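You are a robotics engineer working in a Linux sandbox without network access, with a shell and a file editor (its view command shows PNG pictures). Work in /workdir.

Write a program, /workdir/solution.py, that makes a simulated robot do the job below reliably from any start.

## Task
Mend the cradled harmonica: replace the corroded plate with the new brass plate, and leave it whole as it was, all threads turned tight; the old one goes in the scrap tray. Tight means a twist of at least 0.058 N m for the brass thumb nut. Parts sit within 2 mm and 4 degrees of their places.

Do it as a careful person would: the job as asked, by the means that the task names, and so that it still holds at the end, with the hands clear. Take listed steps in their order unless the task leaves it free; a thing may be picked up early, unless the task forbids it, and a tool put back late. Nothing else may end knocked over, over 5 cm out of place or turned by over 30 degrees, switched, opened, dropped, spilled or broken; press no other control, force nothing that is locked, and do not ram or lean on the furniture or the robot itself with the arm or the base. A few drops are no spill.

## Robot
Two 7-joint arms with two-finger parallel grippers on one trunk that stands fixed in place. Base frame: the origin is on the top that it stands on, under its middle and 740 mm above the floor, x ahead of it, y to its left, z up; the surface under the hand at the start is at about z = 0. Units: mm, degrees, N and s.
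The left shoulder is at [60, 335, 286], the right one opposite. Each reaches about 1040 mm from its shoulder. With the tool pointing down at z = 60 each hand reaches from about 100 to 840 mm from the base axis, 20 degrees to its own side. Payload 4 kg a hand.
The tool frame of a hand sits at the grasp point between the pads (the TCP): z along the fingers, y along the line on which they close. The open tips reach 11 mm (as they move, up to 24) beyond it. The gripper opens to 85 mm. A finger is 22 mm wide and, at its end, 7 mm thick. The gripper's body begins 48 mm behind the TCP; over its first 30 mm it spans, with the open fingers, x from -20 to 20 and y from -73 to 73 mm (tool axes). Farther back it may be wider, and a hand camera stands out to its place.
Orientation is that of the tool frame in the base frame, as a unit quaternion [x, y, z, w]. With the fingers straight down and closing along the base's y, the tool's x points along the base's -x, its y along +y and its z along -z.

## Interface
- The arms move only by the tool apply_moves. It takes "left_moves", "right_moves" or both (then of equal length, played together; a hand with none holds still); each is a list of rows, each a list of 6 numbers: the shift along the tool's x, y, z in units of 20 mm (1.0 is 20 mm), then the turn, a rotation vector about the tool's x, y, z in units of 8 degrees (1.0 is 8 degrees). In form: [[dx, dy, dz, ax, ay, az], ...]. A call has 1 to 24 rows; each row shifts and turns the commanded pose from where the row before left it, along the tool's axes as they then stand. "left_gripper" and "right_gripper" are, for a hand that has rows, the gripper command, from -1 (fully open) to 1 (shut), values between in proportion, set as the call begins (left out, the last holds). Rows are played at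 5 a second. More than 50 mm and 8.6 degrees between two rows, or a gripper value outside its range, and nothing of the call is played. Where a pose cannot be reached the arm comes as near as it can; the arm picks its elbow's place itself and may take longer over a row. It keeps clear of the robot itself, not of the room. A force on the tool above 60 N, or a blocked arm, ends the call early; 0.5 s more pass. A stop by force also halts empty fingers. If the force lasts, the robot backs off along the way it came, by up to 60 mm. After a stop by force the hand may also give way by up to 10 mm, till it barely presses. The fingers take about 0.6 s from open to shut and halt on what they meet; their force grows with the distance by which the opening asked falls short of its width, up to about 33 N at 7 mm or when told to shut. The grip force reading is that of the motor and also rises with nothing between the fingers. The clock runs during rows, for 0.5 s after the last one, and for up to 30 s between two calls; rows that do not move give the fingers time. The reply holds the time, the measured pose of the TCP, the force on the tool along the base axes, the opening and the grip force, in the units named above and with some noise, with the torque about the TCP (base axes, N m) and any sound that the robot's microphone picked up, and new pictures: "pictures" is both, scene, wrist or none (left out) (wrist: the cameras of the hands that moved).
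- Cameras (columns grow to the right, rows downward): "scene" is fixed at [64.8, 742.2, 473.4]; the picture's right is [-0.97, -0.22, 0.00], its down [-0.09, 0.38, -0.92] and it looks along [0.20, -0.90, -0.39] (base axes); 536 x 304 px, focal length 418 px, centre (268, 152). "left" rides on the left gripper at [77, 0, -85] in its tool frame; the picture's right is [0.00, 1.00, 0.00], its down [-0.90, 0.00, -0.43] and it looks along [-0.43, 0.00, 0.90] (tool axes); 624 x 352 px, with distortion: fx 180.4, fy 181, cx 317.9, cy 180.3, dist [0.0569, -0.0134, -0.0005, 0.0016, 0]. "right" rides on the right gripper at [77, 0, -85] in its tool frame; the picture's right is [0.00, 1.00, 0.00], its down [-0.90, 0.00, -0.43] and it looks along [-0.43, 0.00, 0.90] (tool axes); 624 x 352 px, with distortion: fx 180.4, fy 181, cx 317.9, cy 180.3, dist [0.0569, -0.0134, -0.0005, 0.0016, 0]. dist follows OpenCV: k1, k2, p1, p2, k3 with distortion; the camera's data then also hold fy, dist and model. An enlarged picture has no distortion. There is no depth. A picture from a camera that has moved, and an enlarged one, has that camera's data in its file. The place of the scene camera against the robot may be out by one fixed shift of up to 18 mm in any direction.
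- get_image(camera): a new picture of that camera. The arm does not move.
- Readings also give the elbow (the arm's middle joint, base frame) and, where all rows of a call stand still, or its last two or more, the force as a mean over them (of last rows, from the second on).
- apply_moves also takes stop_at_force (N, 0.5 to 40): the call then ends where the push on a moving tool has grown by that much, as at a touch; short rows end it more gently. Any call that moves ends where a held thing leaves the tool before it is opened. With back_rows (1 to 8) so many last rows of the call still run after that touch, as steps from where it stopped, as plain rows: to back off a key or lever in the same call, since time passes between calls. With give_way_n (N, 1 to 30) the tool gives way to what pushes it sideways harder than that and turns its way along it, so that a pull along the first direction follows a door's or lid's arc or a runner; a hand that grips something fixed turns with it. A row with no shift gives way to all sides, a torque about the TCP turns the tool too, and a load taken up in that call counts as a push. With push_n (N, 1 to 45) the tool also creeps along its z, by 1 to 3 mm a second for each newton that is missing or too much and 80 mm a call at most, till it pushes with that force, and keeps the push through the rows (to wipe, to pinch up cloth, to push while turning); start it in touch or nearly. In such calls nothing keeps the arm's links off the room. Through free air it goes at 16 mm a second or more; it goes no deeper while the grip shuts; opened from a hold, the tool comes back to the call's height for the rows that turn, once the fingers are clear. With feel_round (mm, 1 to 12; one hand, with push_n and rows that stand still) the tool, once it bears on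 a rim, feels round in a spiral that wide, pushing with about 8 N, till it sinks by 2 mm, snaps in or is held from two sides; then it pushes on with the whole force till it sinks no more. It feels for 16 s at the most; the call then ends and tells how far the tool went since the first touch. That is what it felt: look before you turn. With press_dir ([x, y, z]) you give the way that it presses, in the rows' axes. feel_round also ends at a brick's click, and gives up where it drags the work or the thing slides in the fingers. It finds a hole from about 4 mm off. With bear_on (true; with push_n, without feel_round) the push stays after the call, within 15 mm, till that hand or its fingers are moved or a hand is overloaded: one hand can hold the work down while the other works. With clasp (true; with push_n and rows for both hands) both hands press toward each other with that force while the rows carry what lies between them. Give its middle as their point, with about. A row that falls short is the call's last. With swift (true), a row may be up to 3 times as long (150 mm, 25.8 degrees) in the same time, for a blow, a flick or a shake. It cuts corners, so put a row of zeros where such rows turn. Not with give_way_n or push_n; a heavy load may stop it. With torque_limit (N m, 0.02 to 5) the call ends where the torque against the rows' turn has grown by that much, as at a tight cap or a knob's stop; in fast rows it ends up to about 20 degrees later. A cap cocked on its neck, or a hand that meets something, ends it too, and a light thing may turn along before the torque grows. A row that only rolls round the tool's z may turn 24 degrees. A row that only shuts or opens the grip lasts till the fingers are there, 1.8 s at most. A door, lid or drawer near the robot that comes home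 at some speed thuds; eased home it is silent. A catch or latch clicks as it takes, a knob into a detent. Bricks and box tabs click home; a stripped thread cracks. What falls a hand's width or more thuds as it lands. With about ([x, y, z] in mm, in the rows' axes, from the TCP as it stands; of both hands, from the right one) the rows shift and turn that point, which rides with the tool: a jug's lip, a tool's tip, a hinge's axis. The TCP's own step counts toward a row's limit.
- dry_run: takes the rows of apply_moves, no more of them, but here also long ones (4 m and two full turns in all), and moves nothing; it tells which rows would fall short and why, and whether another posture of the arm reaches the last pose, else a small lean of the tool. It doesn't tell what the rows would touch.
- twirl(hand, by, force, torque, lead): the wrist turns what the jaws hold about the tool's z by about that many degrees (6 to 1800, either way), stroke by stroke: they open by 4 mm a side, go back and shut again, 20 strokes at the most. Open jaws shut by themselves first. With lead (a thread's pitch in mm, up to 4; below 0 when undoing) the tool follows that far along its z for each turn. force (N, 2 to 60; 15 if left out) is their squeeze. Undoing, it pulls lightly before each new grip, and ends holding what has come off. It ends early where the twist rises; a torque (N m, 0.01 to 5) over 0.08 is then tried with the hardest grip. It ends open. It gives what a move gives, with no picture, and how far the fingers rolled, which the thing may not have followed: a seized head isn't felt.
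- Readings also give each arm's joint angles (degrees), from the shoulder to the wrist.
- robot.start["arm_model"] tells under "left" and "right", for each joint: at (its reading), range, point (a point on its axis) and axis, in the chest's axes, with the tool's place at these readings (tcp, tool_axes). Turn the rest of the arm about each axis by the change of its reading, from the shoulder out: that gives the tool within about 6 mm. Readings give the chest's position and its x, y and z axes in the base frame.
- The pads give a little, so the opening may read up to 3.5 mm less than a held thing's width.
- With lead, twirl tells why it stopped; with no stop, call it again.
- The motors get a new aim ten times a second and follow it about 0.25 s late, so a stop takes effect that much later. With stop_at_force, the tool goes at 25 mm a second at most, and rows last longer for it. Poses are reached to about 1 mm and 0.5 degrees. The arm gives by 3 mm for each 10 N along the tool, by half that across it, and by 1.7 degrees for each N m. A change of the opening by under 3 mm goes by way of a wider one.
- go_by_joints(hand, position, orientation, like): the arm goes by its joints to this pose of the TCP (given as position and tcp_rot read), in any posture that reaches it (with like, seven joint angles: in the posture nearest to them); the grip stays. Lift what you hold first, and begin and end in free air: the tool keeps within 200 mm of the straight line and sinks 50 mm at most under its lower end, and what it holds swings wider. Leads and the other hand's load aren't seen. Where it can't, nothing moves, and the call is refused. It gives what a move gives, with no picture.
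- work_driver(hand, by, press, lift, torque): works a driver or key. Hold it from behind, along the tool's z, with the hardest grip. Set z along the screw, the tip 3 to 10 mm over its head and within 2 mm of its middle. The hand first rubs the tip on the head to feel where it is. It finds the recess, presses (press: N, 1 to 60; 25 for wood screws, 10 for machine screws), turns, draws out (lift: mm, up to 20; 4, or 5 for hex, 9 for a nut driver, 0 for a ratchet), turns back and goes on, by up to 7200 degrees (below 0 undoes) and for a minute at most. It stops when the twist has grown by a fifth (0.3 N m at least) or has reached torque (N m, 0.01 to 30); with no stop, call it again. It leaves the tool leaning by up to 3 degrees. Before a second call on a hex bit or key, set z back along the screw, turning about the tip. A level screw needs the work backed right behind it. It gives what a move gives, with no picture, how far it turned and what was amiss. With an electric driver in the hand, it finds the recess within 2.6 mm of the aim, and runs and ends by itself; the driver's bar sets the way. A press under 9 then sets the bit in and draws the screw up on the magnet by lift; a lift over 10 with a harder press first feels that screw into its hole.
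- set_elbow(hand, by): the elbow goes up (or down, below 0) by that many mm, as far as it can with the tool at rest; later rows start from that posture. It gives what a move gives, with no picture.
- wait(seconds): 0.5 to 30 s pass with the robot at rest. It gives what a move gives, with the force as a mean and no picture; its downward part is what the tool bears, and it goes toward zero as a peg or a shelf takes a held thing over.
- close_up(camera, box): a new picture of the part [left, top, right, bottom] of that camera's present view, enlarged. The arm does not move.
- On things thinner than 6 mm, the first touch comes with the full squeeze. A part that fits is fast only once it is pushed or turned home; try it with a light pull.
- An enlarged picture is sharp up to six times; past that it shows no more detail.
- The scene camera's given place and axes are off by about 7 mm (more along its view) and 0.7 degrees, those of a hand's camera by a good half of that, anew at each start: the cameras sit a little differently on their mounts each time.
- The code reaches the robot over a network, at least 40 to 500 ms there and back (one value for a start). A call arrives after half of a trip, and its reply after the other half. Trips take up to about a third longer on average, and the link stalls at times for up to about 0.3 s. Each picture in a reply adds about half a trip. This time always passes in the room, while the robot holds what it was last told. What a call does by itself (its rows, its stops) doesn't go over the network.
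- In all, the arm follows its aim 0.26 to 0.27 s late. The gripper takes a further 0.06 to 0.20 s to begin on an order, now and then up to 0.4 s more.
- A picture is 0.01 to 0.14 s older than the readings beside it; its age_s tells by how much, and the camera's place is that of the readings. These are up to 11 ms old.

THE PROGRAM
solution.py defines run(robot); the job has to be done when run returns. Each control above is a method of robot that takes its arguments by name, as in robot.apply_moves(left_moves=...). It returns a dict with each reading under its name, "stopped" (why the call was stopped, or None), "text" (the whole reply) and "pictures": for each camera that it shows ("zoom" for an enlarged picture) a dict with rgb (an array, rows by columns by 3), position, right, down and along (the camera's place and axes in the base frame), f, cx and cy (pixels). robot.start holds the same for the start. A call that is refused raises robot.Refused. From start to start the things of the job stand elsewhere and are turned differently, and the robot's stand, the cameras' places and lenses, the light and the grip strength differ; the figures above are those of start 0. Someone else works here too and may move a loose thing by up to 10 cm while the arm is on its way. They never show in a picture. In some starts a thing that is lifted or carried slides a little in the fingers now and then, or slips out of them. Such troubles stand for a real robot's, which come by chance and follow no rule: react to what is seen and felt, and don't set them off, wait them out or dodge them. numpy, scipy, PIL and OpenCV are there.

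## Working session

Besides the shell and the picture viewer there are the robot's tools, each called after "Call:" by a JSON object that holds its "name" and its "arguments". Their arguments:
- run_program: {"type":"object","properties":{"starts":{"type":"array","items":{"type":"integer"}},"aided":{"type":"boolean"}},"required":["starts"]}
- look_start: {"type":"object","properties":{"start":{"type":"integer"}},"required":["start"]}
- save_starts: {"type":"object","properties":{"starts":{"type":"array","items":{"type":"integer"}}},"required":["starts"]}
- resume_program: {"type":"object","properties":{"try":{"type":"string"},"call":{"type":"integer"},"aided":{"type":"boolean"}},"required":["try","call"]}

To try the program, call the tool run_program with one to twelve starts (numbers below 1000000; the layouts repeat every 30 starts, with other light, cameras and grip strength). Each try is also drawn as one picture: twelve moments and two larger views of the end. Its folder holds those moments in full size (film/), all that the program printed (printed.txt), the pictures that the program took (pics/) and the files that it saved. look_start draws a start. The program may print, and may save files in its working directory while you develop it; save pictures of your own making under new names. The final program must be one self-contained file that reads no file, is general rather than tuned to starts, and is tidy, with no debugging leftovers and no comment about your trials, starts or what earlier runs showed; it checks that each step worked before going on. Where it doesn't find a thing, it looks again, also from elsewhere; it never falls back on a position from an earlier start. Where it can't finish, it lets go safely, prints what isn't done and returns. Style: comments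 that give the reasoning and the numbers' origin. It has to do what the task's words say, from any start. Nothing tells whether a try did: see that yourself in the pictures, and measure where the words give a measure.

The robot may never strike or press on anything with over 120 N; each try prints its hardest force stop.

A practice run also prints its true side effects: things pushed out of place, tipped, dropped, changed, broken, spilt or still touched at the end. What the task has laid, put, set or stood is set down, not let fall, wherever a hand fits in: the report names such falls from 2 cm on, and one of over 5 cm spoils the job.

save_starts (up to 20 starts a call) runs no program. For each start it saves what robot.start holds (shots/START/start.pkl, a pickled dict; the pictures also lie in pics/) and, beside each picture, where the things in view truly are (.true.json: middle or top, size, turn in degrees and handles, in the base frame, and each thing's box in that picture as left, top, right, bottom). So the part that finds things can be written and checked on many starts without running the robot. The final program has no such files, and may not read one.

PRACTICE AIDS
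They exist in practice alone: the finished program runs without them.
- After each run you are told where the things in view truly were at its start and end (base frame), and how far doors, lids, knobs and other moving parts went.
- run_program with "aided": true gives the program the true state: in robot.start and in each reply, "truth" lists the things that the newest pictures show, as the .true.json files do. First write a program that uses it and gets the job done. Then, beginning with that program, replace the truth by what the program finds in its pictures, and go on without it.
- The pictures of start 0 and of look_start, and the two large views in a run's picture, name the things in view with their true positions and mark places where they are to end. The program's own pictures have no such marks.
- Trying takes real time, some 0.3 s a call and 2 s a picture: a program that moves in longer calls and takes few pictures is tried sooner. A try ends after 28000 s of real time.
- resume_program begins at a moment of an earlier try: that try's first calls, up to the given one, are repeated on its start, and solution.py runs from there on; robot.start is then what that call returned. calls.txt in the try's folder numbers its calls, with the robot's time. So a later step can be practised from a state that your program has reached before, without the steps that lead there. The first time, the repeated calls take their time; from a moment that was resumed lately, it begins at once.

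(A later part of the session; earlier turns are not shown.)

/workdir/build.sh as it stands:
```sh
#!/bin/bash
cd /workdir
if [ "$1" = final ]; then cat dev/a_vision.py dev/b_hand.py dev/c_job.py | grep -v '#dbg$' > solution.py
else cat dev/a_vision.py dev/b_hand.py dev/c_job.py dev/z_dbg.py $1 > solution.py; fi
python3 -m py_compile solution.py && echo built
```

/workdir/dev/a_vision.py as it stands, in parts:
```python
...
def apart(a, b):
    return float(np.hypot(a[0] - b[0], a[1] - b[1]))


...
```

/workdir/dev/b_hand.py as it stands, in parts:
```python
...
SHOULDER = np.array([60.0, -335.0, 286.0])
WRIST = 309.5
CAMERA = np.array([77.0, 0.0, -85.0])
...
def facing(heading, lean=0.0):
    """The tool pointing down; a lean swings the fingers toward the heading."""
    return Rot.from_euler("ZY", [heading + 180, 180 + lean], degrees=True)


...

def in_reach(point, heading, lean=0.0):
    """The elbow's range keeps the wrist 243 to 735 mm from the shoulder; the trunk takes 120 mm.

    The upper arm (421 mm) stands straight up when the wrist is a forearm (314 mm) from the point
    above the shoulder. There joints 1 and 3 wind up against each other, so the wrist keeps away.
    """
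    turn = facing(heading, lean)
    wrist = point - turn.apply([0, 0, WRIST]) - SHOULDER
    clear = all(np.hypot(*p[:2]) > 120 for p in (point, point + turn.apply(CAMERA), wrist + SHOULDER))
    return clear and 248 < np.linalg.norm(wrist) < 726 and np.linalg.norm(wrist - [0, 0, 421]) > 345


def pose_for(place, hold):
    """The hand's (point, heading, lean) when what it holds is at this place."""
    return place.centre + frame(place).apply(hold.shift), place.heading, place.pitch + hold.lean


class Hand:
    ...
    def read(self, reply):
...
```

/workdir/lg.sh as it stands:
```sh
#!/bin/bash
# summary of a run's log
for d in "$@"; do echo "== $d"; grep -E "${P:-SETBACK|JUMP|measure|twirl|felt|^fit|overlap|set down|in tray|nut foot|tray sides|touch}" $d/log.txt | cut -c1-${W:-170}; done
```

```bash
cd /workdir; W=250 ./lg.sh runs/027_start12; P="SETBACK|JUMP|twirl|felt|in tray|tray sides|reach|touch" W=300 ./lg.sh runs/027_start2 runs/027_start5 runs/027_start14
```

```text
== runs/027_start12
felt True 8.7
set down right nut 0.0
set down left nut -0.2
set down top cover 0.5
set down silver plate 0.3
set down comb 0.3
tray sides -12 [1 0 0 0] [17  8 30  0]
tray sides 12 [0 0 0 0] [16 16 30  0]
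set down corroded plate 3.6
in tray 0.822 [82.45 19.41]
measure brass plate [ 261.   -169.19   16.51] 90.082 -0.226 span 145.753 dots [0.95 0.29]
overlap 0.0 0.0 6.1
fit brass plate 0.4 [0.48 0.1 ]
measure comb [321.48  46.48   9.3 ] 90.542 0.297 span 146.015 dots [0.88 0.44]
overlap 0.0 0.0 7.525
fit comb -0.3 [ 0.06 -0.07]
measure silver plate [375.89  93.99  13.74] 89.484 -0.136 span 145.448 dots [0.84 0.1 ]
overlap 0.0 0.0 6.4
fit silver plate 0.0 [-0.09  0.2 ]
measure top cover [375.1   92.38   9.44] 89.897 0.267 span 145.689 dots [1.   0.15]
overlap 0.0 0.0 6.125
fit top cover -0.7 [0.11 0.23]
overlap 0.0 0.0 9.0
nut foot 46.0 [-0.29 -0.66] inside [-1.3  -1.09 15.2 ]
  #480 t860 n14 {'torque': 0.06} p [266.4 -25.9  73.3] h-67.6 F [ 0.7 -1.5 -0.9] T [-0.06, -0.01, -0.03] w 12.8 g 17.9 J [98, 43, 63, 121, -53, 50, -68] ['stopped in row 14 (right hand): the torque grew by the amount asked; the commanded pose is now 
twirl {'stopped': 'the twist at the wrist rose to the torque asked for', 'clock': 881.6, 'fingers rolled': 18.0, 'strokes': 2} 156.459
felt True 52.1
overlap 0.0 0.0 8.3
nut foot 45.1 [ 1.31 -0.82] inside [-0.89 -1.   16.1 ]
  #580 t1052 n14 {'torque': 0.06} p [264.8 119.3  72.7] h-42.8 F [ 0.7 -0.7  0.1] T [0.04, 0.01, -0.05] w 12.7 g 17.8 J [97, 50, 54, 96, -47, 58, -68] ['stopped in row 14 (right hand): the torque grew by the amount asked; the commanded pose is now th
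twirl {'stopped': 'the twist at the wrist rose to the torque asked for', 'clock': 1073.4, 'fingers rolled': 2.0, 'strokes': 2} 162.865
felt True 52.0
in tray 0.827 [82.45 20.61]
== runs/027_start2
felt True 8.7
tray sides -12 [0 0 1 0] [13  6 30  0]
tray sides 12 [0 0 0 0] [20 20 30  0]
in tray 0.713 [82.32 17.73]
twirl {'stopped': 'the twist at the wrist rose to the torque asked for', 'clock': 908.3, 'fingers rolled': 17.0, 'strokes': 2} 155.762
felt True 52.1
twirl {'stopped': 'the twist at the wrist rose to the torque asked for', 'clock': 1079.1, 'fingers rolled': 11.0, 'strokes': 2} 155.514
felt True 52.1
in tray 0.71 [81.21 17.39]
== runs/027_start5
felt True 8.5
tray sides -12 [0 0 0 0] [12 16 30  0]
tray sides 12 [0 0 0 0] [16 16 30  0]
in tray 0.8 [82.2 16.2]
twirl {'stopped': 'the twist at the wrist rose to the torque asked for', 'clock': 1027.3, 'fingers rolled': 11.0, 'strokes': 2} 151.983
felt True 52.4
twirl {'stopped': 'the twist at the wrist rose to the torque asked for', 'clock': 1213.3, 'fingers rolled': 11.0, 'strokes': 2} 153.873
felt True 52.2
in tray 0.799 [81. 15.]
== runs/027_start14
felt True 8.6
tray sides -12 [1 1 0 0] [18  6 30  0]
tray sides 12 [0 0 0 0] [17 17 30  0]
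in tray 0.783 [81.17 16.19]
twirl {'stopped': 'the twist at the wrist rose to the torque asked for', 'clock': 841.6, 'fingers rolled': 2.0, 'strokes': 2} 157.987
felt True 52.3
  #457 t859 n4  p [156.9 234.   89. ] h90.0 F [-0.1  0.2 -0.2] T [0.02, -0.04, -0.01] w 3.8 g 0.1 J [72, 48, -14, 75, 13, 57, 0] ['right hand out of reach, approached as far as the arm can: row 3 (row 3: the arm would meet the other arm; short by 11.0 mm and 0.0 degrees)']
SETBACK screw_on left nut a move was stopped (out of reach)
twirl {'stopped': 'the twist at the wrist rose to the torque asked for', 'clock': 1005.0, 'fingers rolled': 18.0, 'strokes': 2} 157.515
felt True 52.2
in tray 0.786 [83.28 17.94]
```

```bash
cd /workdir && for s in 12 2 5; do echo == $s; awk '/nut foot/{p=1} p' runs/027_start$s/log.txt | grep -E "^TRUE|twirl|nut foot|torque" | sed -E 's/ J \[.*//; s/(corrp|silvp|topc|woodc|brasp|lowec|repab|scrat) [^|]*\|? ?//g' | cut -c1-170 | grep -v "n14.*h-6[67].*NOPE" | awk '/torque.: 0.06/{l=$0; next} {if (l) print l; l=""; print}'; done; grep -oE "^  #[0-9]+ |J \[.*\] ?" runs/027_start12/log.txt | paste - - 2>/dev/null | head -0; grep -E " J \[" runs/027_start12/log.txt | awk 'NR%25==0' | sed -E 's/^ *(#[0-9]+).* p (\[[^]]*\]).* J (\[[^]]*\]).*/\1 \2 \3/'
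```

```text
== 12
nut foot 46.0 [-0.29 -0.66] inside [-1.3  -1.09 15.2 ]
  #480 t860 n14 {'torque': 0.06} p [266.4 -25.9  73.3] h-67.6 F [ 0.7 -1.5 -0.9] T [-0.06, -0.01, -0.03] w 12.8 g 17.9
TRUE brasn [267, -27, 48] y-89 t1 z[42, 54] | 
twirl {'stopped': 'the twist at the wrist rose to the torque asked for', 'clock': 881.6, 'fingers rolled': 18.0, 'strokes': 2} 156.459
TRUE brasn [266, -27, 47] y-113 t0 z[41, 52] | 
TRUE brasn [266, 167, 60] y159 t0 z[54, 65]
nut foot 45.1 [ 1.31 -0.82] inside [-0.89 -1.   16.1 ]
  #580 t1052 n14 {'torque': 0.06} p [264.8 119.3  72.7] h-42.8 F [ 0.7 -0.7  0.1] T [0.04, 0.01, -0.05] w 12.7 g 17.8
TRUE brasn [265, 119, 47] y-65 t1 z[41, 53] | brasn [266, -27, 47] y-112 t1 z[41, 52] | 
twirl {'stopped': 'the twist at the wrist rose to the torque asked for', 'clock': 1073.4, 'fingers rolled': 2.0, 'strokes': 2} 162.865
TRUE brasn [266, 119, 47] y-84 t0 z[41, 52] | brasn [267, -27, 47] y-112 t0 z[41, 52] | 
== 2
nut foot 45.2 [-0.52 -0.45] inside [-0.72  0.59 15.5 ]
  #478 t888 n14 {'torque': 0.06} p [266.9 -27.3  71.6] h-29.4 F [-0.4  0.   0.1] T [-0.04, -0.01, -0.09] w 13.0 g 14.8
TRUE brasn [268, -28, 47] y-52 t0 z[41, 52] | 
twirl {'stopped': 'the twist at the wrist rose to the torque asked for', 'clock': 908.3, 'fingers rolled': 17.0, 'strokes': 2} 155.762
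TRUE brasn [266, 167, 15] y157 t0 z[9, 20] | brasn [267, -27, 47] y-82 t0 z[41, 52] | 
TRUE brasn [268, 167, 58] y157 t0 z[52, 63]
nut foot 45.0 [-0.82 -0.39] inside [-0.44  0.5  15.6 ]
  #550 t1059 n14 {'torque': 0.06} p [268.1 119.3  71.8] h-38.3 F [-0.2 -0.4  0. ] T [-0.01, -0.02, -0.01] w 12.8 g 14.7
TRUE brasn [268, -27, 47] y-82 t1 z[41, 52] | brasn [268, 119, 47] y-61 t1 z[41, 52] | 
twirl {'stopped': 'the twist at the wrist rose to the torque asked for', 'clock': 1079.1, 'fingers rolled': 11.0, 'strokes': 2} 155.514
TRUE brasn [268, -26, 47] y-82 t0 z[41, 52] | brasn [268, 120, 47] y-91 t0 z[41, 52] | 
== 5
nut foot 45.2 [-0.34 -0.18] inside [ 0.3   0.66 15.7 ]
  #514 t1004 n14 {'torque': 0.06} p [268.2 -77.2  71.4] h-34.8 F [-0.2 -1.   0.5] T [-0.01, -0.01, -0.06] w 12.8 g 17.5
TRUE brasn [268, -77, 47] y-57 t0 z[41, 52] | brasn [268, 119, 15] y157 t0 z[9, 20] | 
twirl {'stopped': 'the twist at the wrist rose to the torque asked for', 'clock': 1027.3, 'fingers rolled': 11.0, 'strokes': 2} 151.983
TRUE brasn [268, -77, 47] y-89 t0 z[41, 52] | 
TRUE brasn [269, 119, 59] y159 t0 z[54, 65]
nut foot 44.7 [-0.57 -0.7 ] inside [-0.89  0.34 15.8 ]
  #594 t1193 n14 {'torque': 0.06} p [268.1  69.4  72. ] h-38.6 F [-0.1 -0.6 -0.1] T [-0.03, 0.0, -0.01] w 12.8 g 17.4
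TRUE brasn [268, 69, 47] y-62 t1 z[41, 53] | brasn [269, -77, 47] y-89 t1 z[41, 52] | 
twirl {'stopped': 'the twist at the wrist rose to the torque asked for', 'clock': 1213.3, 'fingers rolled': 11.0, 'strokes': 2} 153.873
TRUE brasn [268, -77, 47] y-89 t0 z[41, 52] | brasn [268, 69, 47] y-92 t0 z[41, 52] | 
#39 [327.1  45.9  90.6] [51, 35, -4, 100, 3, 43, 32]
#66 [265.8 -27.5  73.2] [102, 50, 73, 121, -59, 58, -62]
#91 [263.9 -67.2  90.2] [29, 27, -30, 124, 25, 34, 11]
#118 [265.9 118.6  72.9] [102, 58, 69, 96, -58, 68, -85]
#145 [265.2  24.6  92.2] [48, 32, -16, 110, 13, 39, 17]
#173 [266.8  46.6  58. ] [50, 37, -15, 108, 16, 36, 13]
#201 [266.2  45.8  54.8] [63, 36, 3, 109, -4, 34, 32]
#229 [266.   46.5  47. ] [51, 38, -13, 108, 14, 34, 15]
#262 [ 262.3 -169.8   90.6] [17, 20, -25, 137, 19, 25, 31]
#290 [266.9  46.8  46.2] [47, 39, -19, 108, 21, 35, 9]
#324 [266.9  46.9  77.1] [46, 36, -21, 107, 19, 40, 10]
#355 [375.6  93.8  41. ] [41, 49, -20, 87, 21, 47, 19]
#389 [375.6  91.3  41.6] [41, 48, -20, 88, 21, 46, 20]
#419 [265.8 -66.1  42.3] [38, 33, -17, 126, 24, 23, 13]
#446 [266.  -27.   71.3] [10, 58, -76, 118, 66, 64, 127]
#471 [265.9 -26.8  72.3] [13, 50, -66, 118, 60, 55, 133]
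#498 [336.7  88.9  89.4] [47, 41, -15, 91, 13, 49, 22]
#526 [263.4 118.7  78.3] [34, 53, -55, 93, 49, 60, 142]
#551 [264.7 118.6  72.4] [30, 61, -68, 93, 61, 68, 134]
#576 [265.6 120.8  71.4] [30, 62, -67, 92, 61, 69, 135]
```

```bash
cd /workdir && python3 - <<'E'
s=open('dev/b_hand.py').read()
old=s[s.index('def in_reach('):s.index('def pose_for(')]
s=s.replace(old,'''def in_reach(point, heading, lean=0.0):
    """The elbow's range keeps the wrist 243 to 735 mm from the shoulder; the trunk and the arms' feet take 120 mm.

    The upper arm (421 mm) stands straight up when the wrist is a forearm (314 mm) from the point
    above the shoulder. There joints 1 and 3 wind up against each other, so the wrist keeps away.
    """
    turn = facing(heading, lean)
    wrist = point - turn.apply([0, 0, WRIST])
    posts = (SHOULDER, SHOULDER * [1, -1, 1], SHOULDER * 0)
    clear = all(apart(p, post) > 120 for p in (point, point + turn.apply(CAMERA), wrist) for post in posts)
    return clear and 248 < np.linalg.norm(wrist - SHOULDER) < 726 and np.linalg.norm(wrist - SHOULDER - [0, 0, 421]) > 345


''')
open('dev/b_hand.py','w').write(s)
E
./build.sh; rm -rf runs/00* runs/01*; df -h /workdir | tail -1
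```

```text
built
/dev/vda        252G  1.9G   80G   3% /
```

Call:
{"name": "run_program", "arguments": {"starts": [1,3,6,16,17,27,29,8,13,18], "aided": true}}

```text
start 1: the program ran to its end; ended at 1252 s after 575 calls; force stops 0; side effects: none; picture: runs/028_start1/film.png
truly, at the start (base frame, mm): brass plate middle [212.0, -120.0, 18.0], turned -90.0 degrees; wooden comb middle [217.0, 95.0, 33.0], turned -90.0 degrees; silver plate middle [217.0, 95.0, 39.0], turned -90.0 degrees; top cover middle [217.0, 95.0, 43.0], turned -90.0 degrees; brass thumb nut middle [217.0, 168.0, 47.0], turned -90.0 degrees; brass thumb nut middle [217.0, 22.0, 47.0], turned -90.0 degrees; corroded plate middle [217.0, 95.0, 28.0], turned -90.0 degrees; harp scrap top [308.0, -48.0, 13.0], turned 98.0 degrees; harmonica leaflet middle [482.0, 27.0, 133.0], turned -89.0 degrees; scrap tray middle [308.0, -48.0, 19.0], turned 98.0 degrees; repair board middle [262.0, 95.0, 13.0], turned -90.0 degrees; trackball ball middle [244.0, -289.0, 31.0], turned 88.0 degrees; blue plug middle [459.0, -278.0, 6.0], turned -90.0 degrees; red plug middle [459.0, 468.0, 6.0], turned -90.0 degrees; blue patch lead middle [362.0, -301.0, 3.0]; small white dish middle [244.0, -289.0, 10.0], turned -92.0 degrees
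truly, at the end (base frame, mm): brass plate middle [217.0, 94.0, 28.0], turned -90.0 degrees; wooden comb middle [217.0, 94.0, 33.0], turned -90.0 degrees; silver plate middle [217.0, 94.0, 39.0], turned -90.0 degrees; top cover middle [217.0, 94.0, 43.0], turned -90.0 degrees; brass thumb nut middle [216.0, 167.0, 47.0], turned -92.0 degrees; brass thumb nut middle [217.0, 21.0, 47.0], turned -93.0 degrees; corroded plate middle [306.0, -49.0, 14.0], turned -82.0 degrees; harp scrap top [306.0, -49.0, 13.0], turned 98.0 degrees; harmonica leaflet middle [482.0, 27.0, 133.0], turned -89.0 degrees; scrap tray middle [306.0, -49.0, 19.0], turned 98.0 degrees; repair board middle [262.0, 94.0, 13.0], turned -90.0 degrees; red t-shirt middle [347.0, 683.0, 48.0]; trackball ball middle [244.0, -289.0, 31.0], turned 88.0 degrees; white tub middle [325.0, 675.0, 43.0], turned -90.0 degrees; blue patch lead middle [362.0, -301.0, 3.0]; small white dish middle [244.0, -289.0, 10.0], turned -92.0 degrees
done

start 3: the program ran to its end; ended at 1162 s after 580 calls; force stops 0; side effects: none; picture: runs/028_start3/film.png
truly, at the start (base frame, mm): brass plate middle [212.0, -120.0, 18.0], turned -90.0 degrees; wooden comb middle [217.0, 95.0, 33.0], turned -90.0 degrees; silver plate middle [217.0, 95.0, 39.0], turned -90.0 degrees; top cover middle [217.0, 95.0, 43.0], turned -90.0 degrees; brass thumb nut middle [217.0, 22.0, 47.0], turned -90.0 degrees; corroded plate middle [217.0, 95.0, 28.0], turned -90.0 degrees; harp scrap top [317.0, -115.0, 13.0], turned -90.0 degrees; harmonica leaflet middle [514.0, 189.0, 133.0], turned -86.0 degrees; scrap tray middle [317.0, -115.0, 19.0], turned -90.0 degrees; red plug middle [459.0, 468.0,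 6.0], turned -90.0 degrees; blue plug middle [459.0, -278.0, 6.0], turned -90.0 degrees; red plug middle [459.0, 514.0, 6.0], turned -90.0 degrees; blue plug middle [459.0, -324.0, 6.0], turned -90.0 degrees; blue patch lead middle [362.0, -301.0, 3.0]; red patch lead middle [362.0, 492.0, 3.0]; trackball ball middle [209.0, -282.0, 31.0], turned 83.0 degrees
truly, at the end (base frame, mm): brass plate middle [216.0, 95.0, 28.0], turned -90.0 degrees; wooden comb middle [216.0, 95.0, 33.0], turned -90.0 degrees; silver plate middle [216.0, 95.0, 39.0], turned -90.0 degrees; top cover middle [216.0, 96.0, 43.0], turned -90.0 degrees; brass thumb nut middle [217.0, 168.0, 47.0], turned -90.0 degrees; brass thumb nut middle [216.0, 22.0, 47.0], turned -86.0 degrees; corroded plate middle [315.0, -118.0, 14.0], turned -91.0 degrees; harp scrap top [316.0, -115.0, 13.0], turned -90.0 degrees; scrap tray middle [316.0, -115.0, 19.0], turned -90.0 degrees; trackball ball middle [209.0, -282.0, 31.0], turned 83.0 degrees; blue patch lead middle [362.0, -301.0, 3.0]; blue plug middle [459.0, -278.0, 6.0], turned -90.0 degrees; small white dish middle [209.0, -282.0, 10.0], turned -97.0 degrees; red t-shirt middle [347.0, 683.0, 48.0]; repair board middle [261.0, 95.0, 13.0], turned -90.0 degrees; blue plug middle [459.0, -324.0, 6.0], turned -90.0 degrees
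done

start 6: the program ran to its end; ended at 1102 s after 567 calls; force stops 0; side effects: none; picture: runs/028_start6/film.png
truly, at the start (base frame, mm): brass plate middle [212.0, -120.0, 18.0], turned -90.0 degrees; wooden comb middle [217.0, 95.0, 33.0], turned -90.0 degrees; silver plate middle [217.0, 95.0, 39.0], turned -90.0 degrees; top cover middle [217.0, 95.0, 43.0], turned -90.0 degrees; brass thumb nut middle [217.0, 168.0, 47.0], turned -90.0 degrees; brass thumb nut middle [217.0, 22.0, 47.0], turned -90.0 degrees; corroded plate middle [217.0, 95.0, 28.0], turned -90.0 degrees; harp scrap top [317.0, -115.0, 13.0], turned -90.0 degrees; harmonica leaflet middle [512.0, 150.0, 133.0], turned -88.0 degrees; scrap tray middle [317.0, -115.0, 19.0], turned -90.0 degrees; repair board middle [262.0, 95.0, 13.0], turned -90.0 degrees; lower cover middle [217.0, 95.0, 34.0], turned -90.0 degrees; blue plug middle [459.0, -278.0, 6.0], turned -90.0 degrees; blue plug middle [459.0, -323.0, 6.0], turned -90.0 degrees; blue patch lead middle [362.0, -301.0, 3.0]; red plug middle [459.0, 469.0, 6.0], turned -90.0 degrees
truly, at the end (base frame, mm): brass plate middle [217.0, 95.0, 28.0], turned -90.0 degrees; wooden comb middle [217.0, 95.0, 33.0], turned -90.0 degrees; silver plate middle [217.0, 95.0, 39.0], turned -90.0 degrees; top cover middle [217.0, 95.0, 43.0], turned -90.0 degrees; brass thumb nut middle [216.0, 168.0, 47.0], turned -94.0 degrees; brass thumb nut middle [217.0, 22.0, 47.0], turned -88.0 degrees; corroded plate middle [313.0, -118.0, 14.0], turned -91.0 degrees; harp scrap top [315.0, -115.0, 13.0], turned -90.0 degrees; scrap tray middle [315.0, -115.0, 19.0], turned -90.0 degrees; blue patch lead middle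 [362.0, -301.0, 3.0]; blue plug middle [459.0, -278.0, 6.0], turned -90.0 degrees; trackball ball middle [196.0, -287.0, 31.0], turned 83.0 degrees; red t-shirt middle [347.0, 683.0, 48.0]; small white dish middle [196.0, -287.0, 10.0], turned -97.0 degrees; lower cover middle [217.0, 95.0, 34.0], turned -90.0 degrees; repair board middle [262.0, 95.0, 13.0], turned -90.0 degrees
done

start 16: the program ran to its end; ended at 1154 s after 531 calls; force stops 0; side effects: none; picture: runs/028_start16/film.png
truly, at the start (base frame, mm): brass plate middle [212.0, -70.0, 18.0], turned -90.0 degrees; wooden comb middle [217.0, 145.0, 33.0], turned -90.0 degrees; silver plate middle [217.0, 145.0, 39.0], turned -90.0 degrees; top cover middle [217.0, 145.0, 43.0], turned -90.0 degrees; brass thumb nut middle [217.0, 218.0, 47.0], turned -90.0 degrees; brass thumb nut middle [217.0, 72.0, 47.0], turned -90.0 degrees; corroded plate middle [217.0, 145.0, 28.0], turned -90.0 degrees; harp scrap top [142.0, 62.0, 10.0], turned 89.0 degrees; harmonica leaflet middle [512.0, 83.0, 133.0], turned -86.0 degrees; red plug middle [459.0, 519.0, 6.0], turned -90.0 degrees; red plug middle [459.0, 564.0, 6.0], turned -90.0 degrees; repair board middle [262.0, 145.0, 13.0], turned -90.0 degrees; red patch lead middle [362.0, 542.0, 3.0]; scrap tray middle [141.0, 62.0, 16.0], turned 89.0 degrees; red t-shirt middle [347.0, 733.0, 48.0]; blue plug middle [459.0, -228.0, 6.0], turned -90.0 degrees
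truly, at the end (base frame, mm): brass plate middle [217.0, 144.0, 28.0], turned -90.0 degrees; wooden comb middle [217.0, 144.0, 33.0], turned -90.0 degrees; silver plate middle [217.0, 144.0, 39.0], turned -90.0 degrees; top cover middle [217.0, 144.0, 43.0], turned -90.0 degrees; brass thumb nut middle [217.0, 218.0, 47.0], turned -85.0 degrees; brass thumb nut middle [217.0, 72.0, 47.0], turned -86.0 degrees; corroded plate middle [124.0, 60.0, 8.0], turned -90.0 degrees; harp scrap top [141.0, 62.0, 10.0], turned 90.0 degrees; scrap tray middle [140.0, 62.0, 16.0], turned 90.0 degrees; repair board middle [261.0, 145.0, 13.0], turned -90.0 degrees; red t-shirt middle [347.0, 733.0, 48.0]; red patch lead middle [362.0, 542.0, 3.0]; harmonica leaflet middle [512.0, 83.0, 133.0], turned -86.0 degrees; white tub middle [325.0, 725.0, 43.0], turned -90.0 degrees; red plug middle [459.0, 564.0, 6.0], turned -90.0 degrees; red plug middle [459.0, 519.0, 6.0], turned -90.0 degrees
left nut: it slipped out of the fingers
done

start 17: the program ran to its end; ended at 1096 s after 546 calls; force stops 0; side effects: none; picture: runs/028_start17/film.png
truly, at the start (base frame, mm): brass plate middle [262.0, -20.0, 18.0], turned -90.0 degrees; wooden comb middle [267.0, 195.0, 33.0], turned -90.0 degrees; silver plate middle [267.0, 195.0, 39.0], turned -90.0 degrees; top cover middle [267.0, 195.0, 43.0], turned -90.0 degrees; brass thumb nut middle [267.0, 268.0, 47.0], turned -90.0 degrees; brass thumb nut middle [267.0, 122.0, 47.0], turned -90.0 degrees; corroded plate middle [267.0, 195.0, 28.0], turned -90.0 degrees; harp scrap top [350.0, -63.0, 13.0], turned 80.0 degrees; scrap tray middle [350.0, -63.0, 19.0], turned 80.0 degrees; red plug middle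 [509.0, 569.0, 6.0], turned -90.0 degrees; harmonica leaflet middle [558.0, 179.0, 133.0], turned -87.0 degrees; red plug middle [509.0, 614.0, 6.0], turned -90.0 degrees; red patch lead middle [412.0, 592.0, 3.0]; lower cover middle [267.0, 195.0, 34.0], turned -90.0 degrees; repair board middle [312.0, 195.0, 13.0], turned -90.0 degrees; blue patch lead middle [412.0, -201.0, 3.0]
truly, at the end (base frame, mm): brass plate middle [267.0, 196.0, 28.0], turned -90.0 degrees; wooden comb middle [267.0, 196.0, 33.0], turned -90.0 degrees; silver plate middle [267.0, 196.0, 39.0], turned -90.0 degrees; top cover middle [267.0, 196.0, 43.0], turned -90.0 degrees; brass thumb nut middle [267.0, 270.0, 47.0], turned -85.0 degrees; brass thumb nut middle [267.0, 124.0, 47.0], turned -98.0 degrees; corroded plate middle [355.0, -64.0, 14.0], turned -99.0 degrees; harp scrap top [352.0, -63.0, 13.0], turned 81.0 degrees; scrap tray middle [352.0, -63.0, 19.0], turned 81.0 degrees; blue patch lead middle [412.0, -201.0, 3.0]; blue plug middle [509.0, -178.0, 6.0], turned -90.0 degrees; trackball ball middle [251.0, -221.0, 31.0], turned 92.0 degrees; blue plug middle [509.0, -223.0, 6.0], turned -90.0 degrees; small white dish middle [251.0, -221.0, 10.0], turned -88.0 degrees; harmonica leaflet middle [558.0, 179.0, 133.0], turned -87.0 degrees; red patch lead middle [412.0, 592.0, 3.0]
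done

start 27: the program ran to its end; ended at 1645 s after 906 calls; force stops 0; side effects: none; picture: runs/028_start27/film.png
truly, at the start (base frame, mm): brass plate middle [212.0, -120.0, 18.0], turned -90.0 degrees; wooden comb middle [217.0, 95.0, 33.0], turned -90.0 degrees; silver plate middle [217.0, 95.0, 39.0], turned -90.0 degrees; top cover middle [217.0, 95.0, 43.0], turned -90.0 degrees; brass thumb nut middle [217.0, 168.0, 47.0], turned -90.0 degrees; brass thumb nut middle [217.0, 22.0, 47.0], turned -90.0 degrees; corroded plate middle [217.0, 95.0, 28.0], turned -90.0 degrees; harp scrap top [315.0, -99.0, 13.0], turned -105.0 degrees; harmonica leaflet middle [495.0, 75.0, 133.0], turned -89.0 degrees; scrap tray middle [315.0, -99.0, 19.0], turned -105.0 degrees; red plug middle [459.0, 468.0, 6.0], turned -90.0 degrees; blue plug middle [459.0, -278.0, 6.0], turned -90.0 degrees; red plug middle [459.0, 514.0, 6.0], turned -90.0 degrees; red patch lead middle [362.0, 492.0, 3.0]; blue plug middle [459.0, -324.0, 6.0], turned -90.0 degrees; blue patch lead middle [362.0, -301.0, 3.0]
truly, at the end (base frame, mm): brass plate middle [218.0, 96.0, 28.0], turned -90.0 degrees; wooden comb middle [218.0, 96.0, 33.0], turned -90.0 degrees; silver plate middle [218.0, 96.0, 39.0], turned -90.0 degrees; top cover middle [218.0, 96.0, 43.0], turned -90.0 degrees; brass thumb nut middle [218.0, 168.0, 47.0], turned -88.0 degrees; brass thumb nut middle [218.0, 22.0, 47.0], turned -101.0 degrees; corroded plate middle [316.0, -101.0, 14.0], turned -105.0 degrees; harp scrap top [316.0, -99.0, 13.0], turned -105.0 degrees; scrap tray middle [316.0, -99.0, 19.0], turned -105.0 degrees; harmonica leaflet middle [495.0, 75.0, 133.0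], turned -89.0 degrees; blue patch lead middle [362.0, -301.0, 3.0]; blue plug middle [459.0, -278.0, 6.0], turned -90.0 degrees; red t-shirt middle [347.0, 683.0, 48.0]; lower cover middle [218.0, 95.0, 34.0], turned -90.0 degrees; repair board middle [263.0, 95.0, 13.0], turned -90.0 degrees; trackball ball middle [220.0, -313.0, 31.0], turned 90.0 degrees
brass plate: it slipped out of the fingers
brass plate: the brass plate can't be got straight into the hand
done

start 29: the program ran to its end; ended at 1123 s after 552 calls; force stops 0; side effects: none; picture: runs/028_start29/film.png
truly, at the start (base frame, mm): brass plate middle [262.0, -120.0, 18.0], turned -90.0 degrees; wooden comb middle [267.0, 95.0, 33.0], turned -90.0 degrees; silver plate middle [267.0, 95.0, 39.0], turned -90.0 degrees; top cover middle [267.0, 95.0, 43.0], turned -90.0 degrees; brass thumb nut middle [267.0, 168.0, 47.0], turned -90.0 degrees; brass thumb nut middle [267.0, 22.0, 47.0], turned -90.0 degrees; corroded plate middle [267.0, 95.0, 28.0], turned -90.0 degrees; harp scrap top [360.0, -134.0, 13.0], turned 93.0 degrees; scrap tray middle [360.0, -134.0, 19.0], turned 93.0 degrees; harmonica leaflet middle [566.0, 4.0, 133.0], turned -98.0 degrees; repair board middle [312.0, 95.0, 13.0], turned -90.0 degrees; trackball ball middle [269.0, -310.0, 31.0], turned 113.0 degrees; blue patch lead middle [412.0, -301.0, 3.0]; blue plug middle [509.0, -278.0, 6.0], turned -90.0 degrees; red plug middle [509.0, 469.0, 6.0], turned -90.0 degrees; red patch lead middle [412.0, 492.0, 3.0]
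truly, at the end (base frame, mm): brass plate middle [268.0, 96.0, 28.0], turned -90.0 degrees; wooden comb middle [269.0, 96.0, 33.0], turned -90.0 degrees; silver plate middle [268.0, 96.0, 39.0], turned -90.0 degrees; top cover middle [268.0, 96.0, 43.0], turned -90.0 degrees; brass thumb nut middle [268.0, 169.0, 47.0], turned -93.0 degrees; brass thumb nut middle [269.0, 23.0, 47.0], turned -98.0 degrees; corroded plate middle [362.0, -135.0, 14.0], turned -87.0 degrees; harp scrap top [362.0, -134.0, 13.0], turned 93.0 degrees; scrap tray middle [362.0, -134.0, 19.0], turned 93.0 degrees; harmonica leaflet middle [566.0, 4.0, 133.0], turned -98.0 degrees; blue patch lead middle [412.0, -301.0, 3.0]; blue plug middle [509.0, -278.0, 6.0], turned -90.0 degrees; trackball ball middle [269.0, -310.0, 31.0], turned 113.0 degrees; small white dish middle [269.0, -310.0, 10.0], turned -67.0 degrees; blue plug middle [509.0, -323.0, 6.0], turned -90.0 degrees; red t-shirt middle [397.0, 683.0, 48.0]
done

start 8: the program crashed; ended at 2060 s after 906 calls; force stops 0; side effects: harp base was pushed out of place; picture: runs/028_start8/film.png
truly, at the start (base frame, mm): brass plate middle [262.0, -70.0, 18.0], turned -90.0 degrees; wooden comb middle [267.0, 145.0, 33.0], turned -90.0 degrees; silver plate middle [267.0, 145.0, 39.0], turned -90.0 degrees; top cover middle [267.0, 145.0, 43.0], turned -90.0 degrees; brass thumb nut middle [267.0, 218.0, 47.0], turned -90.0 degrees; brass thumb nut middle [267.0, 72.0, 47.0], turned -90.0 degrees; corroded plate middle [267.0, 145.0, 28.0], turned -90.0 degrees; harp scrap top [367.0, -65.0, 13.0], turned -90.0 degrees; scrap tray middle [367.0, -65.0, 19.0], turned -90.0 degrees; harmonica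 leaflet middle [550.0, 86.0, 133.0], turned -91.0 degrees; red plug middle [509.0, 519.0, 6.0], turned -90.0 degrees; red plug middle [509.0, 564.0, 6.0], turned -90.0 degrees; red patch lead middle [412.0, 542.0, 3.0]; repair board middle [312.0, 145.0, 13.0], turned -90.0 degrees; trackball ball middle [262.0, -248.0, 31.0], turned 62.0 degrees; blue patch lead middle [412.0, -251.0, 3.0]
truly, at the end (base frame, mm): brass plate middle [205.0, 299.0, 15.0], turned 153.0 degrees; wooden comb middle [204.0, 300.0, 21.0], turned 153.0 degrees; silver plate middle [203.0, 299.0, 26.0], turned 153.0 degrees; top cover middle [203.0, 299.0, 30.0], turned 153.0 degrees; brass thumb nut middle [267.0, 267.0, 45.0], turned 178.0 degrees; brass thumb nut middle [138.0, 333.0, 26.0], turned 156.0 degrees; corroded plate middle [365.0, -67.0, 14.0], turned -92.0 degrees; harp scrap top [366.0, -64.0, 13.0], turned -90.0 degrees; lower cover middle [204.0, 300.0, 21.0], turned 153.0 degrees; repair board middle [312.0, 146.0, 13.0], turned -90.0 degrees; red patch lead middle [412.0, 542.0, 3.0]; harmonica leaflet middle [550.0, 86.0, 133.0], turned -91.0 degrees; red t-shirt middle [397.0, 733.0, 48.0]; scrap tray middle [366.0, -64.0, 19.0], turned -90.0 degrees; red plug middle [509.0, 519.0, 6.0], turned -90.0 degrees; white tub middle [375.0, 725.0, 43.0], turned -90.0 degrees
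left nut: a move was stopped (stopped in row 3 (right hand): the force on the tool changed by as much as was asked; the commanded pose now lies on the row's line, as far along as the tool got)
left nut: the left nut can't be got straight into the hand
left nut: the left nut can't be got straight into the hand
left nut: a move was stopped (stopped in row 3 (right hand): the force on the tool changed by as much as was asked; the commanded pose now lies on the row's line, as far along as the tool got)
left nut: the fingers missed the left nut
left nut: the fingers missed the left nut
Traceback (most recent call last):
  File "solution.py", line 1181, in run
    Job(robot).mend()
    ~~~~~~~~~~~~~~~^^
  File "solution.py", line 1173, in mend
    self.persist(self.screw_on, nut)
    ~~~~~~~~~~~~^^^^^^^^^^^^^^^^^^^^
  File "solution.py", line 1159, in persist
    raise Trouble(f"six tries with the {part.name} failed")
<run_path>.Trouble: six tries with the left nut failed

start 13: the program ran to its end; ended at 1026 s after 553 calls; force stops 0; side effects: none; picture: runs/028_start13/film.png
truly, at the start (base frame, mm): brass plate middle [262.0, -170.0, 18.0], turned -90.0 degrees; wooden comb middle [267.0, 45.0, 33.0], turned -90.0 degrees; silver plate middle [267.0, 45.0, 39.0], turned -90.0 degrees; top cover middle [267.0, 45.0, 43.0], turned -90.0 degrees; brass thumb nut middle [267.0, 118.0, 47.0], turned -90.0 degrees; brass thumb nut middle [267.0, -28.0, 47.0], turned -90.0 degrees; corroded plate middle [267.0, 45.0, 28.0], turned -90.0 degrees; harp scrap top [367.0, -165.0, 13.0], turned -90.0 degrees; blue plug middle [509.0, -328.0, 6.0], turned -90.0 degrees; blue patch lead middle [412.0, -351.0, 3.0]; blue plug middle [509.0, -373.0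, 6.0], turned -90.0 degrees; scrap tray middle [367.0, -165.0, 19.0], turned -90.0 degrees; harmonica leaflet middle [557.0, 126.0, 133.0], turned -83.0 degrees; trackball ball middle [227.0, -341.0, 31.0], turned 99.0 degrees; green t-shirt middle [369.0, -539.0, 50.0]; small white dish middle [227.0, -341.0, 10.0], turned -81.0 degrees
truly, at the end (base frame, mm): brass plate middle [267.0, 44.0, 28.0], turned -90.0 degrees; wooden comb middle [267.0, 44.0, 33.0], turned -90.0 degrees; silver plate middle [267.0, 44.0, 39.0], turned -90.0 degrees; top cover middle [267.0, 45.0, 43.0], turned -90.0 degrees; brass thumb nut middle [267.0, 117.0, 47.0], turned -84.0 degrees; brass thumb nut middle [267.0, -29.0, 47.0], turned -92.0 degrees; corroded plate middle [366.0, -166.0, 14.0], turned -90.0 degrees; harp scrap top [367.0, -165.0, 13.0], turned -90.0 degrees; scrap tray middle [367.0, -165.0, 19.0], turned -90.0 degrees; blue patch lead middle [412.0, -351.0, 3.0]; blue plug middle [509.0, -328.0, 6.0], turned -90.0 degrees; trackball ball middle [227.0, -341.0, 31.0], turned 99.0 degrees; lower cover middle [267.0, 44.0, 34.0], turned -90.0 degrees; repair board middle [311.0, 45.0, 13.0], turned -90.0 degrees; blue plug middle [509.0, -373.0, 6.0], turned -90.0 degrees; small white dish middle [227.0, -341.0, 10.0], turned -81.0 degrees
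done

start 18: the program ran to its end; ended at 1377 s after 741 calls; force stops 0; side effects: none; picture: runs/028_start18/film.png
truly, at the start (base frame, mm): brass plate middle [212.0, -70.0, 18.0], turned -90.0 degrees; wooden comb middle [217.0, 145.0, 33.0], turned -90.0 degrees; silver plate middle [217.0, 145.0, 39.0], turned -90.0 degrees; top cover middle [217.0, 145.0, 43.0], turned -90.0 degrees; brass thumb nut middle [217.0, 218.0, 47.0], turned -90.0 degrees; brass thumb nut middle [217.0, 72.0, 47.0], turned -90.0 degrees; corroded plate middle [217.0, 145.0, 28.0], turned -90.0 degrees; harp scrap top [317.0, -65.0, 13.0], turned -90.0 degrees; scrap tray middle [317.0, -65.0, 19.0], turned -90.0 degrees; repair board middle [262.0, 145.0, 13.0], turned -90.0 degrees; lower cover middle [217.0, 145.0, 34.0], turned -90.0 degrees; blue plug middle [459.0, -228.0, 6.0], turned -90.0 degrees; trackball ball middle [232.0, -231.0, 31.0], turned 84.0 degrees; harmonica leaflet middle [507.0, 246.0, 133.0], turned -86.0 degrees; blue patch lead middle [362.0, -251.0, 3.0]; small white dish middle [232.0, -231.0, 10.0], turned -96.0 degrees
truly, at the end (base frame, mm): brass plate middle [217.0, 147.0, 28.0], turned -90.0 degrees; wooden comb middle [217.0, 147.0, 33.0], turned -90.0 degrees; silver plate middle [217.0, 146.0, 39.0], turned -90.0 degrees; top cover middle [217.0, 146.0, 43.0], turned -90.0 degrees; brass thumb nut middle [216.0, 220.0, 47.0], turned -91.0 degrees; brass thumb nut middle [217.0, 74.0, 47.0], turned -87.0 degrees; corroded plate middle [311.0, -67.0, 14.0], turned -90.0 degrees; harp scrap top [314.0, -64.0, 13.0], turned -90.0 degrees; scrap tray middle [314.0, -64.0, 19.0], turned -90.0 degrees; trackball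 ball middle [232.0, -231.0, 31.0], turned 84.0 degrees; blue patch lead middle [362.0, -251.0, 3.0]; blue plug middle [459.0, -228.0, 6.0], turned -90.0 degrees; small white dish middle [232.0, -231.0, 10.0], turned -96.0 degrees; blue plug middle [459.0, -273.0, 6.0], turned -90.0 degrees; repair board middle [261.0, 146.0, 13.0], turned -90.0 degrees; lower cover middle [217.0, 147.0, 34.0], turned -90.0 degrees
silver plate: it slipped out of the fingers
silver plate: the fingers missed the silver plate
silver plate: the fingers missed the silver plate
left nut: the left nut has slid in the fingers
done
```

```bash
cd /workdir; awk '/nut foot/{c++} c>=1' runs/028_start8/log.txt | awk '/felt/{p=1} p' | sed -E 's/ J \[[^]]*\]//; s/ T \[[^]]*\]//' | cut -c1-220 | head -90
```

```text
felt True 52.2
  #461 t1022 n6  p [264.5 187.5  90.1] h90.2 F [ 0.9 -0.9  0.2] w 4.2 g 0.0 
  #462 close_up [268, 47, 372, 131]
ring (2.25, 6.6) score 0.99 at [267.03 266.59  20.  ] from [267.18 264.04  20.  ]
  #463 t1025 n4  p [336.9 190.   89.5] h90.0 F [ 0.2 -0.9 -0.4] w 4.2 g 0.1 
  #464 close_up [172, 45, 276, 131]
ring (2.25, 6.6) score 0.99 at [265.26 266.39  16.  ] from [267.1  266.64   4.  ]
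nut top [267.04 266.51  19.85]
  #465 t1028 n6 {'right_': 0.55} p [268.5 265.3  88.7] h90.0 F [0.  0.8 0. ] w 18.9 g 0.0 
  #466 t1030 n4 {'stop_a': 4} p [268.5 266.3  47.5] h90.0 F [-0.6 -0.2 -0.6] w 18.9 g 0.1 
  #467 t1032 n1 {'stop_a': 4} p [267.6 267.   48.1] h90.0 F [-0.1  1.   0.9] w 18.9 g 0.0 
  #468 t1033 n1 {'stop_a': 4} p [267.7 266.9  47.9] h90.0 F [-0.5 -0.5  0.6] w 18.9 g 0.1 
  #469 t1034 n1 {'stop_a': 4} p [267.7 266.9  48. ] h90.0 F [-0.6 -0.6 -1.4] w 18.9 g 0.0 
  #470 t1035 n1 {'stop_a': 4} p [267.7 266.9  47.9] h90.0 F [ 0.   0.8 -0.8] w 18.9 g 0.0 
  #471 t1036 n1 {'stop_a': 4} p [267.7 266.9  47.9] h90.0 F [-0.5  0.4 -0.6] w 18.9 g 0.0 
  #472 t1037 n1 {'stop_a': 4} p [266.5 266.6  48.8] h90.0 F [ 0.   1.4 -0.2] w 18.9 g 0.1 
  #473 t1040 n12 {'push_n': 1.5} p [266.3 266.8  39.5] h90.0 F [ 0.1 -0.2  0. ] w 18.9 g 0.1 
  #474 t1042 n3 {'push_n': 1.5} p [266.2 266.9  37.8] h90.0 F [ 0.1 -0.2  0.2] w 18.9 g 0.0 
  #475 t1044 n3 {'push_n': 1.5} p [266.1 266.6  35.8] h90.0 F [-0.1 -0.1 -0.2] w 18.9 g 0.0 
overlap 0.0 0.0 8.6
  #476 t1045 n2 {'right_': 0.81} p [266.8 266.4  35.8] h90.0 F [-0.2  0.1  0. ] w 12.8 g 21.0 
  #477 t1046 n2  p [266.8 266.5  36. ] h90.0 F [-0.2 -0.3  0.2] w 12.8 g 21.1 
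grasp left nut 12.8 shift [-0.01  0.24 27.  ] lean 0
  #478 t1048 n3 {'push_n': 3} p [267.2 266.9  40.7] h90.0 F [ 0.2 -0.2  0.5] w 12.8 g 20.8 
  #479 t1050 n4  p [267.2 266.1  79.6] h90.0 F [ 0.6  0.3 -0.2] w 12.8 g 20.6 
TRUE brasn [267, 265, 60] y157 t1 z[54, 66] | topc [268, 145, 43] y-90 t0 z[40, 46]
  #480 t1057 n7 {'stop_a': 4} p [267.4 124.1  78.5] h89.5 F [ 0.8 -1.2  0.1] w 12.8 g 19.8 
  #481 close_up [260, 0, 368, 109]
ring (1.0, 2.0) score 0.82 at [267.05 218.19  47.5 ] from [267.95 218.04  47.5 ]
  #482 close_up [263, 182, 367, 254]
ring (2.25,) score 1.00 at [267.7  121.85  62.5 ] from [267.4 124.1  62.5]
  #483 t1063 n21 {'stop_a': 4} p [265.1 215.4  77.8] h247.4 F [0.1 0.  0.5] w 12.8 g 20.0 
  #484 t1064 n1 {'stop_a': 4} p [265.2 215.6  78.3] h247.4 F [-0.3 -0.8  0.7] w 12.8 g 20.5 
  #485 t1065 n1 {'stop_a': 4} p [265.5 217.2  78. ] h247.4 F [ 0.9  0.2 -0.2] w 12.8 g 20.6 
  #486 t1066 n1 {'stop_a': 4} p [266.9 216.2  77.1] h247.3 F [ 0.   0.5 -0.7] w 12.8 g 20.4 
  #487 t1068 n1 {'stop_a': 4} p [265.6 216.7  77.9] h247.4 F [ 0.4  0.6 -0.1] w 12.8 g 20.0 
  #488 t1069 n1 {'stop_a': 4} p [265.9 216.4  77.7] h247.8 F [-0.5 -0.2  0.8] w 12.8 g 20.2 
  #489 t1070 n1 {'stop_a': 4} p [265.9 216.5  77.8] h247.8 F [ 0.1 -0.3  0. ] w 12.8 g 20.5 
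  #490 t1071 n1 {'stop_a': 4} p [266.3 216.4  77.4] h247.3 F [ 0.2 -0.4 -0.4] w 12.8 g 20.1 
  #491 t1074 n9 {'push_n': 1.5} p [266.2 216.   71.5] h247.3 F [ 0.  0. -0.] w 12.8 g 20.0 
  #492 t1075 n3 {'push_n': 1.5} p [266.4 216.2  70.3] h247.3 F [ 0.1 -0.2  0.9] w 12.8 g 20.5 
  #493 t1077 n3 {'push_n': 1.5} p [266.4 216.2  70.3] h247.3 F [ 0.  -0.1  1.6] w 12.8 g 20.1 
nut foot 43.3 [ 0.07 -0.01] inside [-2.31  0.25 16.  ]
  #494 t1079 n7 {'push_n': 3} p [266.  215.7  74.4] h247.3 F [ 0.1  0.1 -1.2] w 12.8 g 19.9 
  #495 t1081 n4 {'push_n': 3} p [266.3 215.8  76.5] h247.3 F [ 0.1 -0.  -1.6] w 12.8 g 19.5 
  #496 t1082 n3 {'push_n': 3} p [266.2 215.7  77.9] h247.3 F [ 0.1 -0.  -1.6] w 12.8 g 21.0 
  #497 t1084 n3 {'push_n': 3} p [266.1 215.8  79.8] h247.3 F [ 0.  -0.1 -1.7] w 12.8 g 19.9 
  #498 t1085 n21 {'stop_a': 4} p [265.7 213.7  80.3] h238.8 F [-0.2  0.7 -0.7] w 12.8 g 20.5 ["stopped in row 3 (right hand): the force on the tool changed by as much as was asked; the commanded pose now lies on the row'
SETBACK screw_on left nut a move was stopped (stopped in row 3 (right hand): the force on the tool changed by as much as was asked; the commanded pose now lies on the row's line, as far along as the tool got)
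TRUE brasn [267, 215, 61] y-54 t4 z[55, 67] | brasn [267, 70, 47] y-88 t4 z[41, 53] | brasp [267, 144, 33] y-90 t4 z[26, 39] | lowec [267, 144, 39] y-90 t4 z[20, 58] | silvp [267, 143, 44] y-90 t4 z[38, 51] | topc [267, 
  #499 t1088 n7 {'push_n': 3} p [266.  213.5  83.9] h238.8 F [-0.1  0.2 -1.5] w 12.8 g 20.7 
  #500 t1089 n4 {'push_n': 3} p [265.8 213.6  85.4] h238.8 F [-0.3 -0.1 -1.9] w 12.8 g 21.3 
  #501 t1091 n3 {'push_n': 3} p [266.1 213.6  87.2] h238.8 F [-0.1 -0.1 -1.8] w 12.8 g 20.6 
  #502 t1092 n3 {'push_n': 3} p [265.8 213.5  88.9] h238.8 F [-0.2 -0.  -1.6] w 12.8 g 21.0 
  #503 t1094 n3 {'push_n': 3} p [266.  213.7  90.5] h238.8 F [-0.  -0.3 -1.6] w 12.8 g 20.4 
JUMP brass plate [268.0, 146.0, 39.0] -> brasp [218, 304, 28] y135 t22 z[1, 56] call 504 hand [267.3 263.5  90.5]
JUMP wooden comb [267.0, 145.0, 44.0] -> woodc [218, 306, 34] y135 t22 z[3, 65] call 504 hand [267.3 263.5  90.5]
JUMP silver plate [267.0, 144.0, 50.0] -> silvp [218, 308, 39] y135 t22 z[12, 67] call 504 hand [267.3 263.5  90.5]
JUMP top cover [267.0, 144.0, 54.0] -> topc [218, 309, 43] y135 t22 z[13, 72] call 504 hand [267.3 263.5  90.5]
JUMP lower cover [267.0, 145.0, 45.0] -> lowec [218, 306, 34] y135 t22 z[-4, 73] call 504 hand [267.3 263.5  90.5]
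JUMP nut brasn [169, 360, 25] y137 t22 z[16, 34] call 504 hand [267.3 263.5  90.5]
  #504 t1099 n20  p [267.3 263.5  90.7] h90.2 F [-0.2 -0.3 -0.6] w 12.8 g 20.2 
JUMP brass plate [218.0, 304.0, 28.0] -> brasp [206, 303, 18] y147 t1 z[16, 19] call 505 hand [267.7 264.1  59.7]
JUMP wooden comb [218.0, 306.0, 34.0] -> woodc [206, 303, 23] y147 t1 z[18, 29] call 505 hand [267.7 264.1  59.7]
JUMP silver plate [218.0, 308.0, 39.0] -> silvp [206, 302, 29] y147 t1 z[28, 30] call 505 hand [267.7 264.1  59.7]
JUMP top cover [218.0, 309.0, 43.0] -> topc [206, 302, 33] y147 t1 z[29, 36] call 505 hand [267.7 264.1  59.7]
JUMP lower cover [218.0, 306.0, 34.0] -> lowec [206, 303, 24] y147 t1 z[10, 38] call 505 hand [267.7 264.1  59.7]
JUMP nut brasn [145, 342, 37] y150 t1 z[31, 43] call 505 hand [267.7 264.1  59.7]
  #505 t1101 n4 {'stop_a': 4} p [267.7 264.1  59.9] h90.2 F [-0.6 -1.   1.9] w 12.8 g 21.1 ["stopped in row 4 (right hand): the force on the tool changed by as much as was asked; the commanded pose now lies on the row's 
  #506 t1105 n12 {'push_n': 2.5} p [267.7 264.1  59.8] h89.8 F [ 0.6 -1.9  2.3] w 12.8 g 20.4 
set down left nut 23.8
  #507 t1106 n2 {'right_': 0.59} p [267.4 264.2  59.4] h89.8 F [ 0.1 -0.5  1.9] w 17.1 g 0.1 
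  #508 t1108 n2  p [266.4 264.3  68.4] h89.8 F [-0.6  0.  -0.5] w 17.5 g 0.7 
  #509 t1109 n2 {'right_': 0.45} p [266.6 264.5  68.4] h89.8 F [ 0.   0.2 -0.1] w 23.4 g 0.1 
  #510 t1110 n2  p [267.5 265.8  89.4] h89.8 F [-1.2 -0.1 -0.5] w 23.4 g 0.1 
  #511 t1112 n5  p [267.  188.   89.4] h89.8 F [0.3 0.  0.6] w 23.4 g 0.0 
  #512 close_up [263, 39, 367, 138]
ring (2.25, 6.6) score 0.95 at [264.71 264.12  49.  ] from [267.18 264.04  43.8 ]
  #513 t1115 n4  p [335.2 186.6  90.6] h90.0 F [ 0.5  0.3 -0.3] w 23.4 g 0.0 
  #514 close_up [134, 31, 254, 137]
ring (2.25, 6.6) score 0.87 at [263.57 264.24  49.  ] from [264.04 263.84  33.  ]
nut top [264.71 264.13  51.4 ]
  #515 t1118 n6 {'right_': 0.55} p [265.4 263.3  93.9] h90.0 F [-0.2  0.2  0.2] w 19.7 g 0.0 
  #516 t1120 n2 {'stop_a': 4} p [264.  263.4  78.7] h90.0 F [ 0.5  0.  -0.5] w 19.7 g 0.0 
  #517 t1121 n1 {'stop_a': 4} p [264.1 263.3  79.5] h90.0 F [ 0.7 -0.6 -0.5] w 19.7 g 0.2 
  #518 t1122 n1 {'stop_a': 4} p [265.  264.2  80.2] h90.0 F [ 0.1  0.2 -0.1] w 19.7 g 0.0 
  #519 t1125 n12 {'push_n': 1.5} p [264.8 264.2  70.9] h90.0 F [ 0.   0.  -0.1] w 19.7 g 0.1 
  #520 t1127 n3 {'push_n': 1.5} p [264.  264.5  69.3] h90.0 F [ 0.3 -0.  -0. ] w 19.7 g 0.0 
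  #521 t1128 n3 {'push_n': 1.5} p [264.1 264.7  67.3] h90.0 F [ 0.1 -0.2  0.1] w 19.7 g 0.0 
overlap 0.0 0.0 8.502
```

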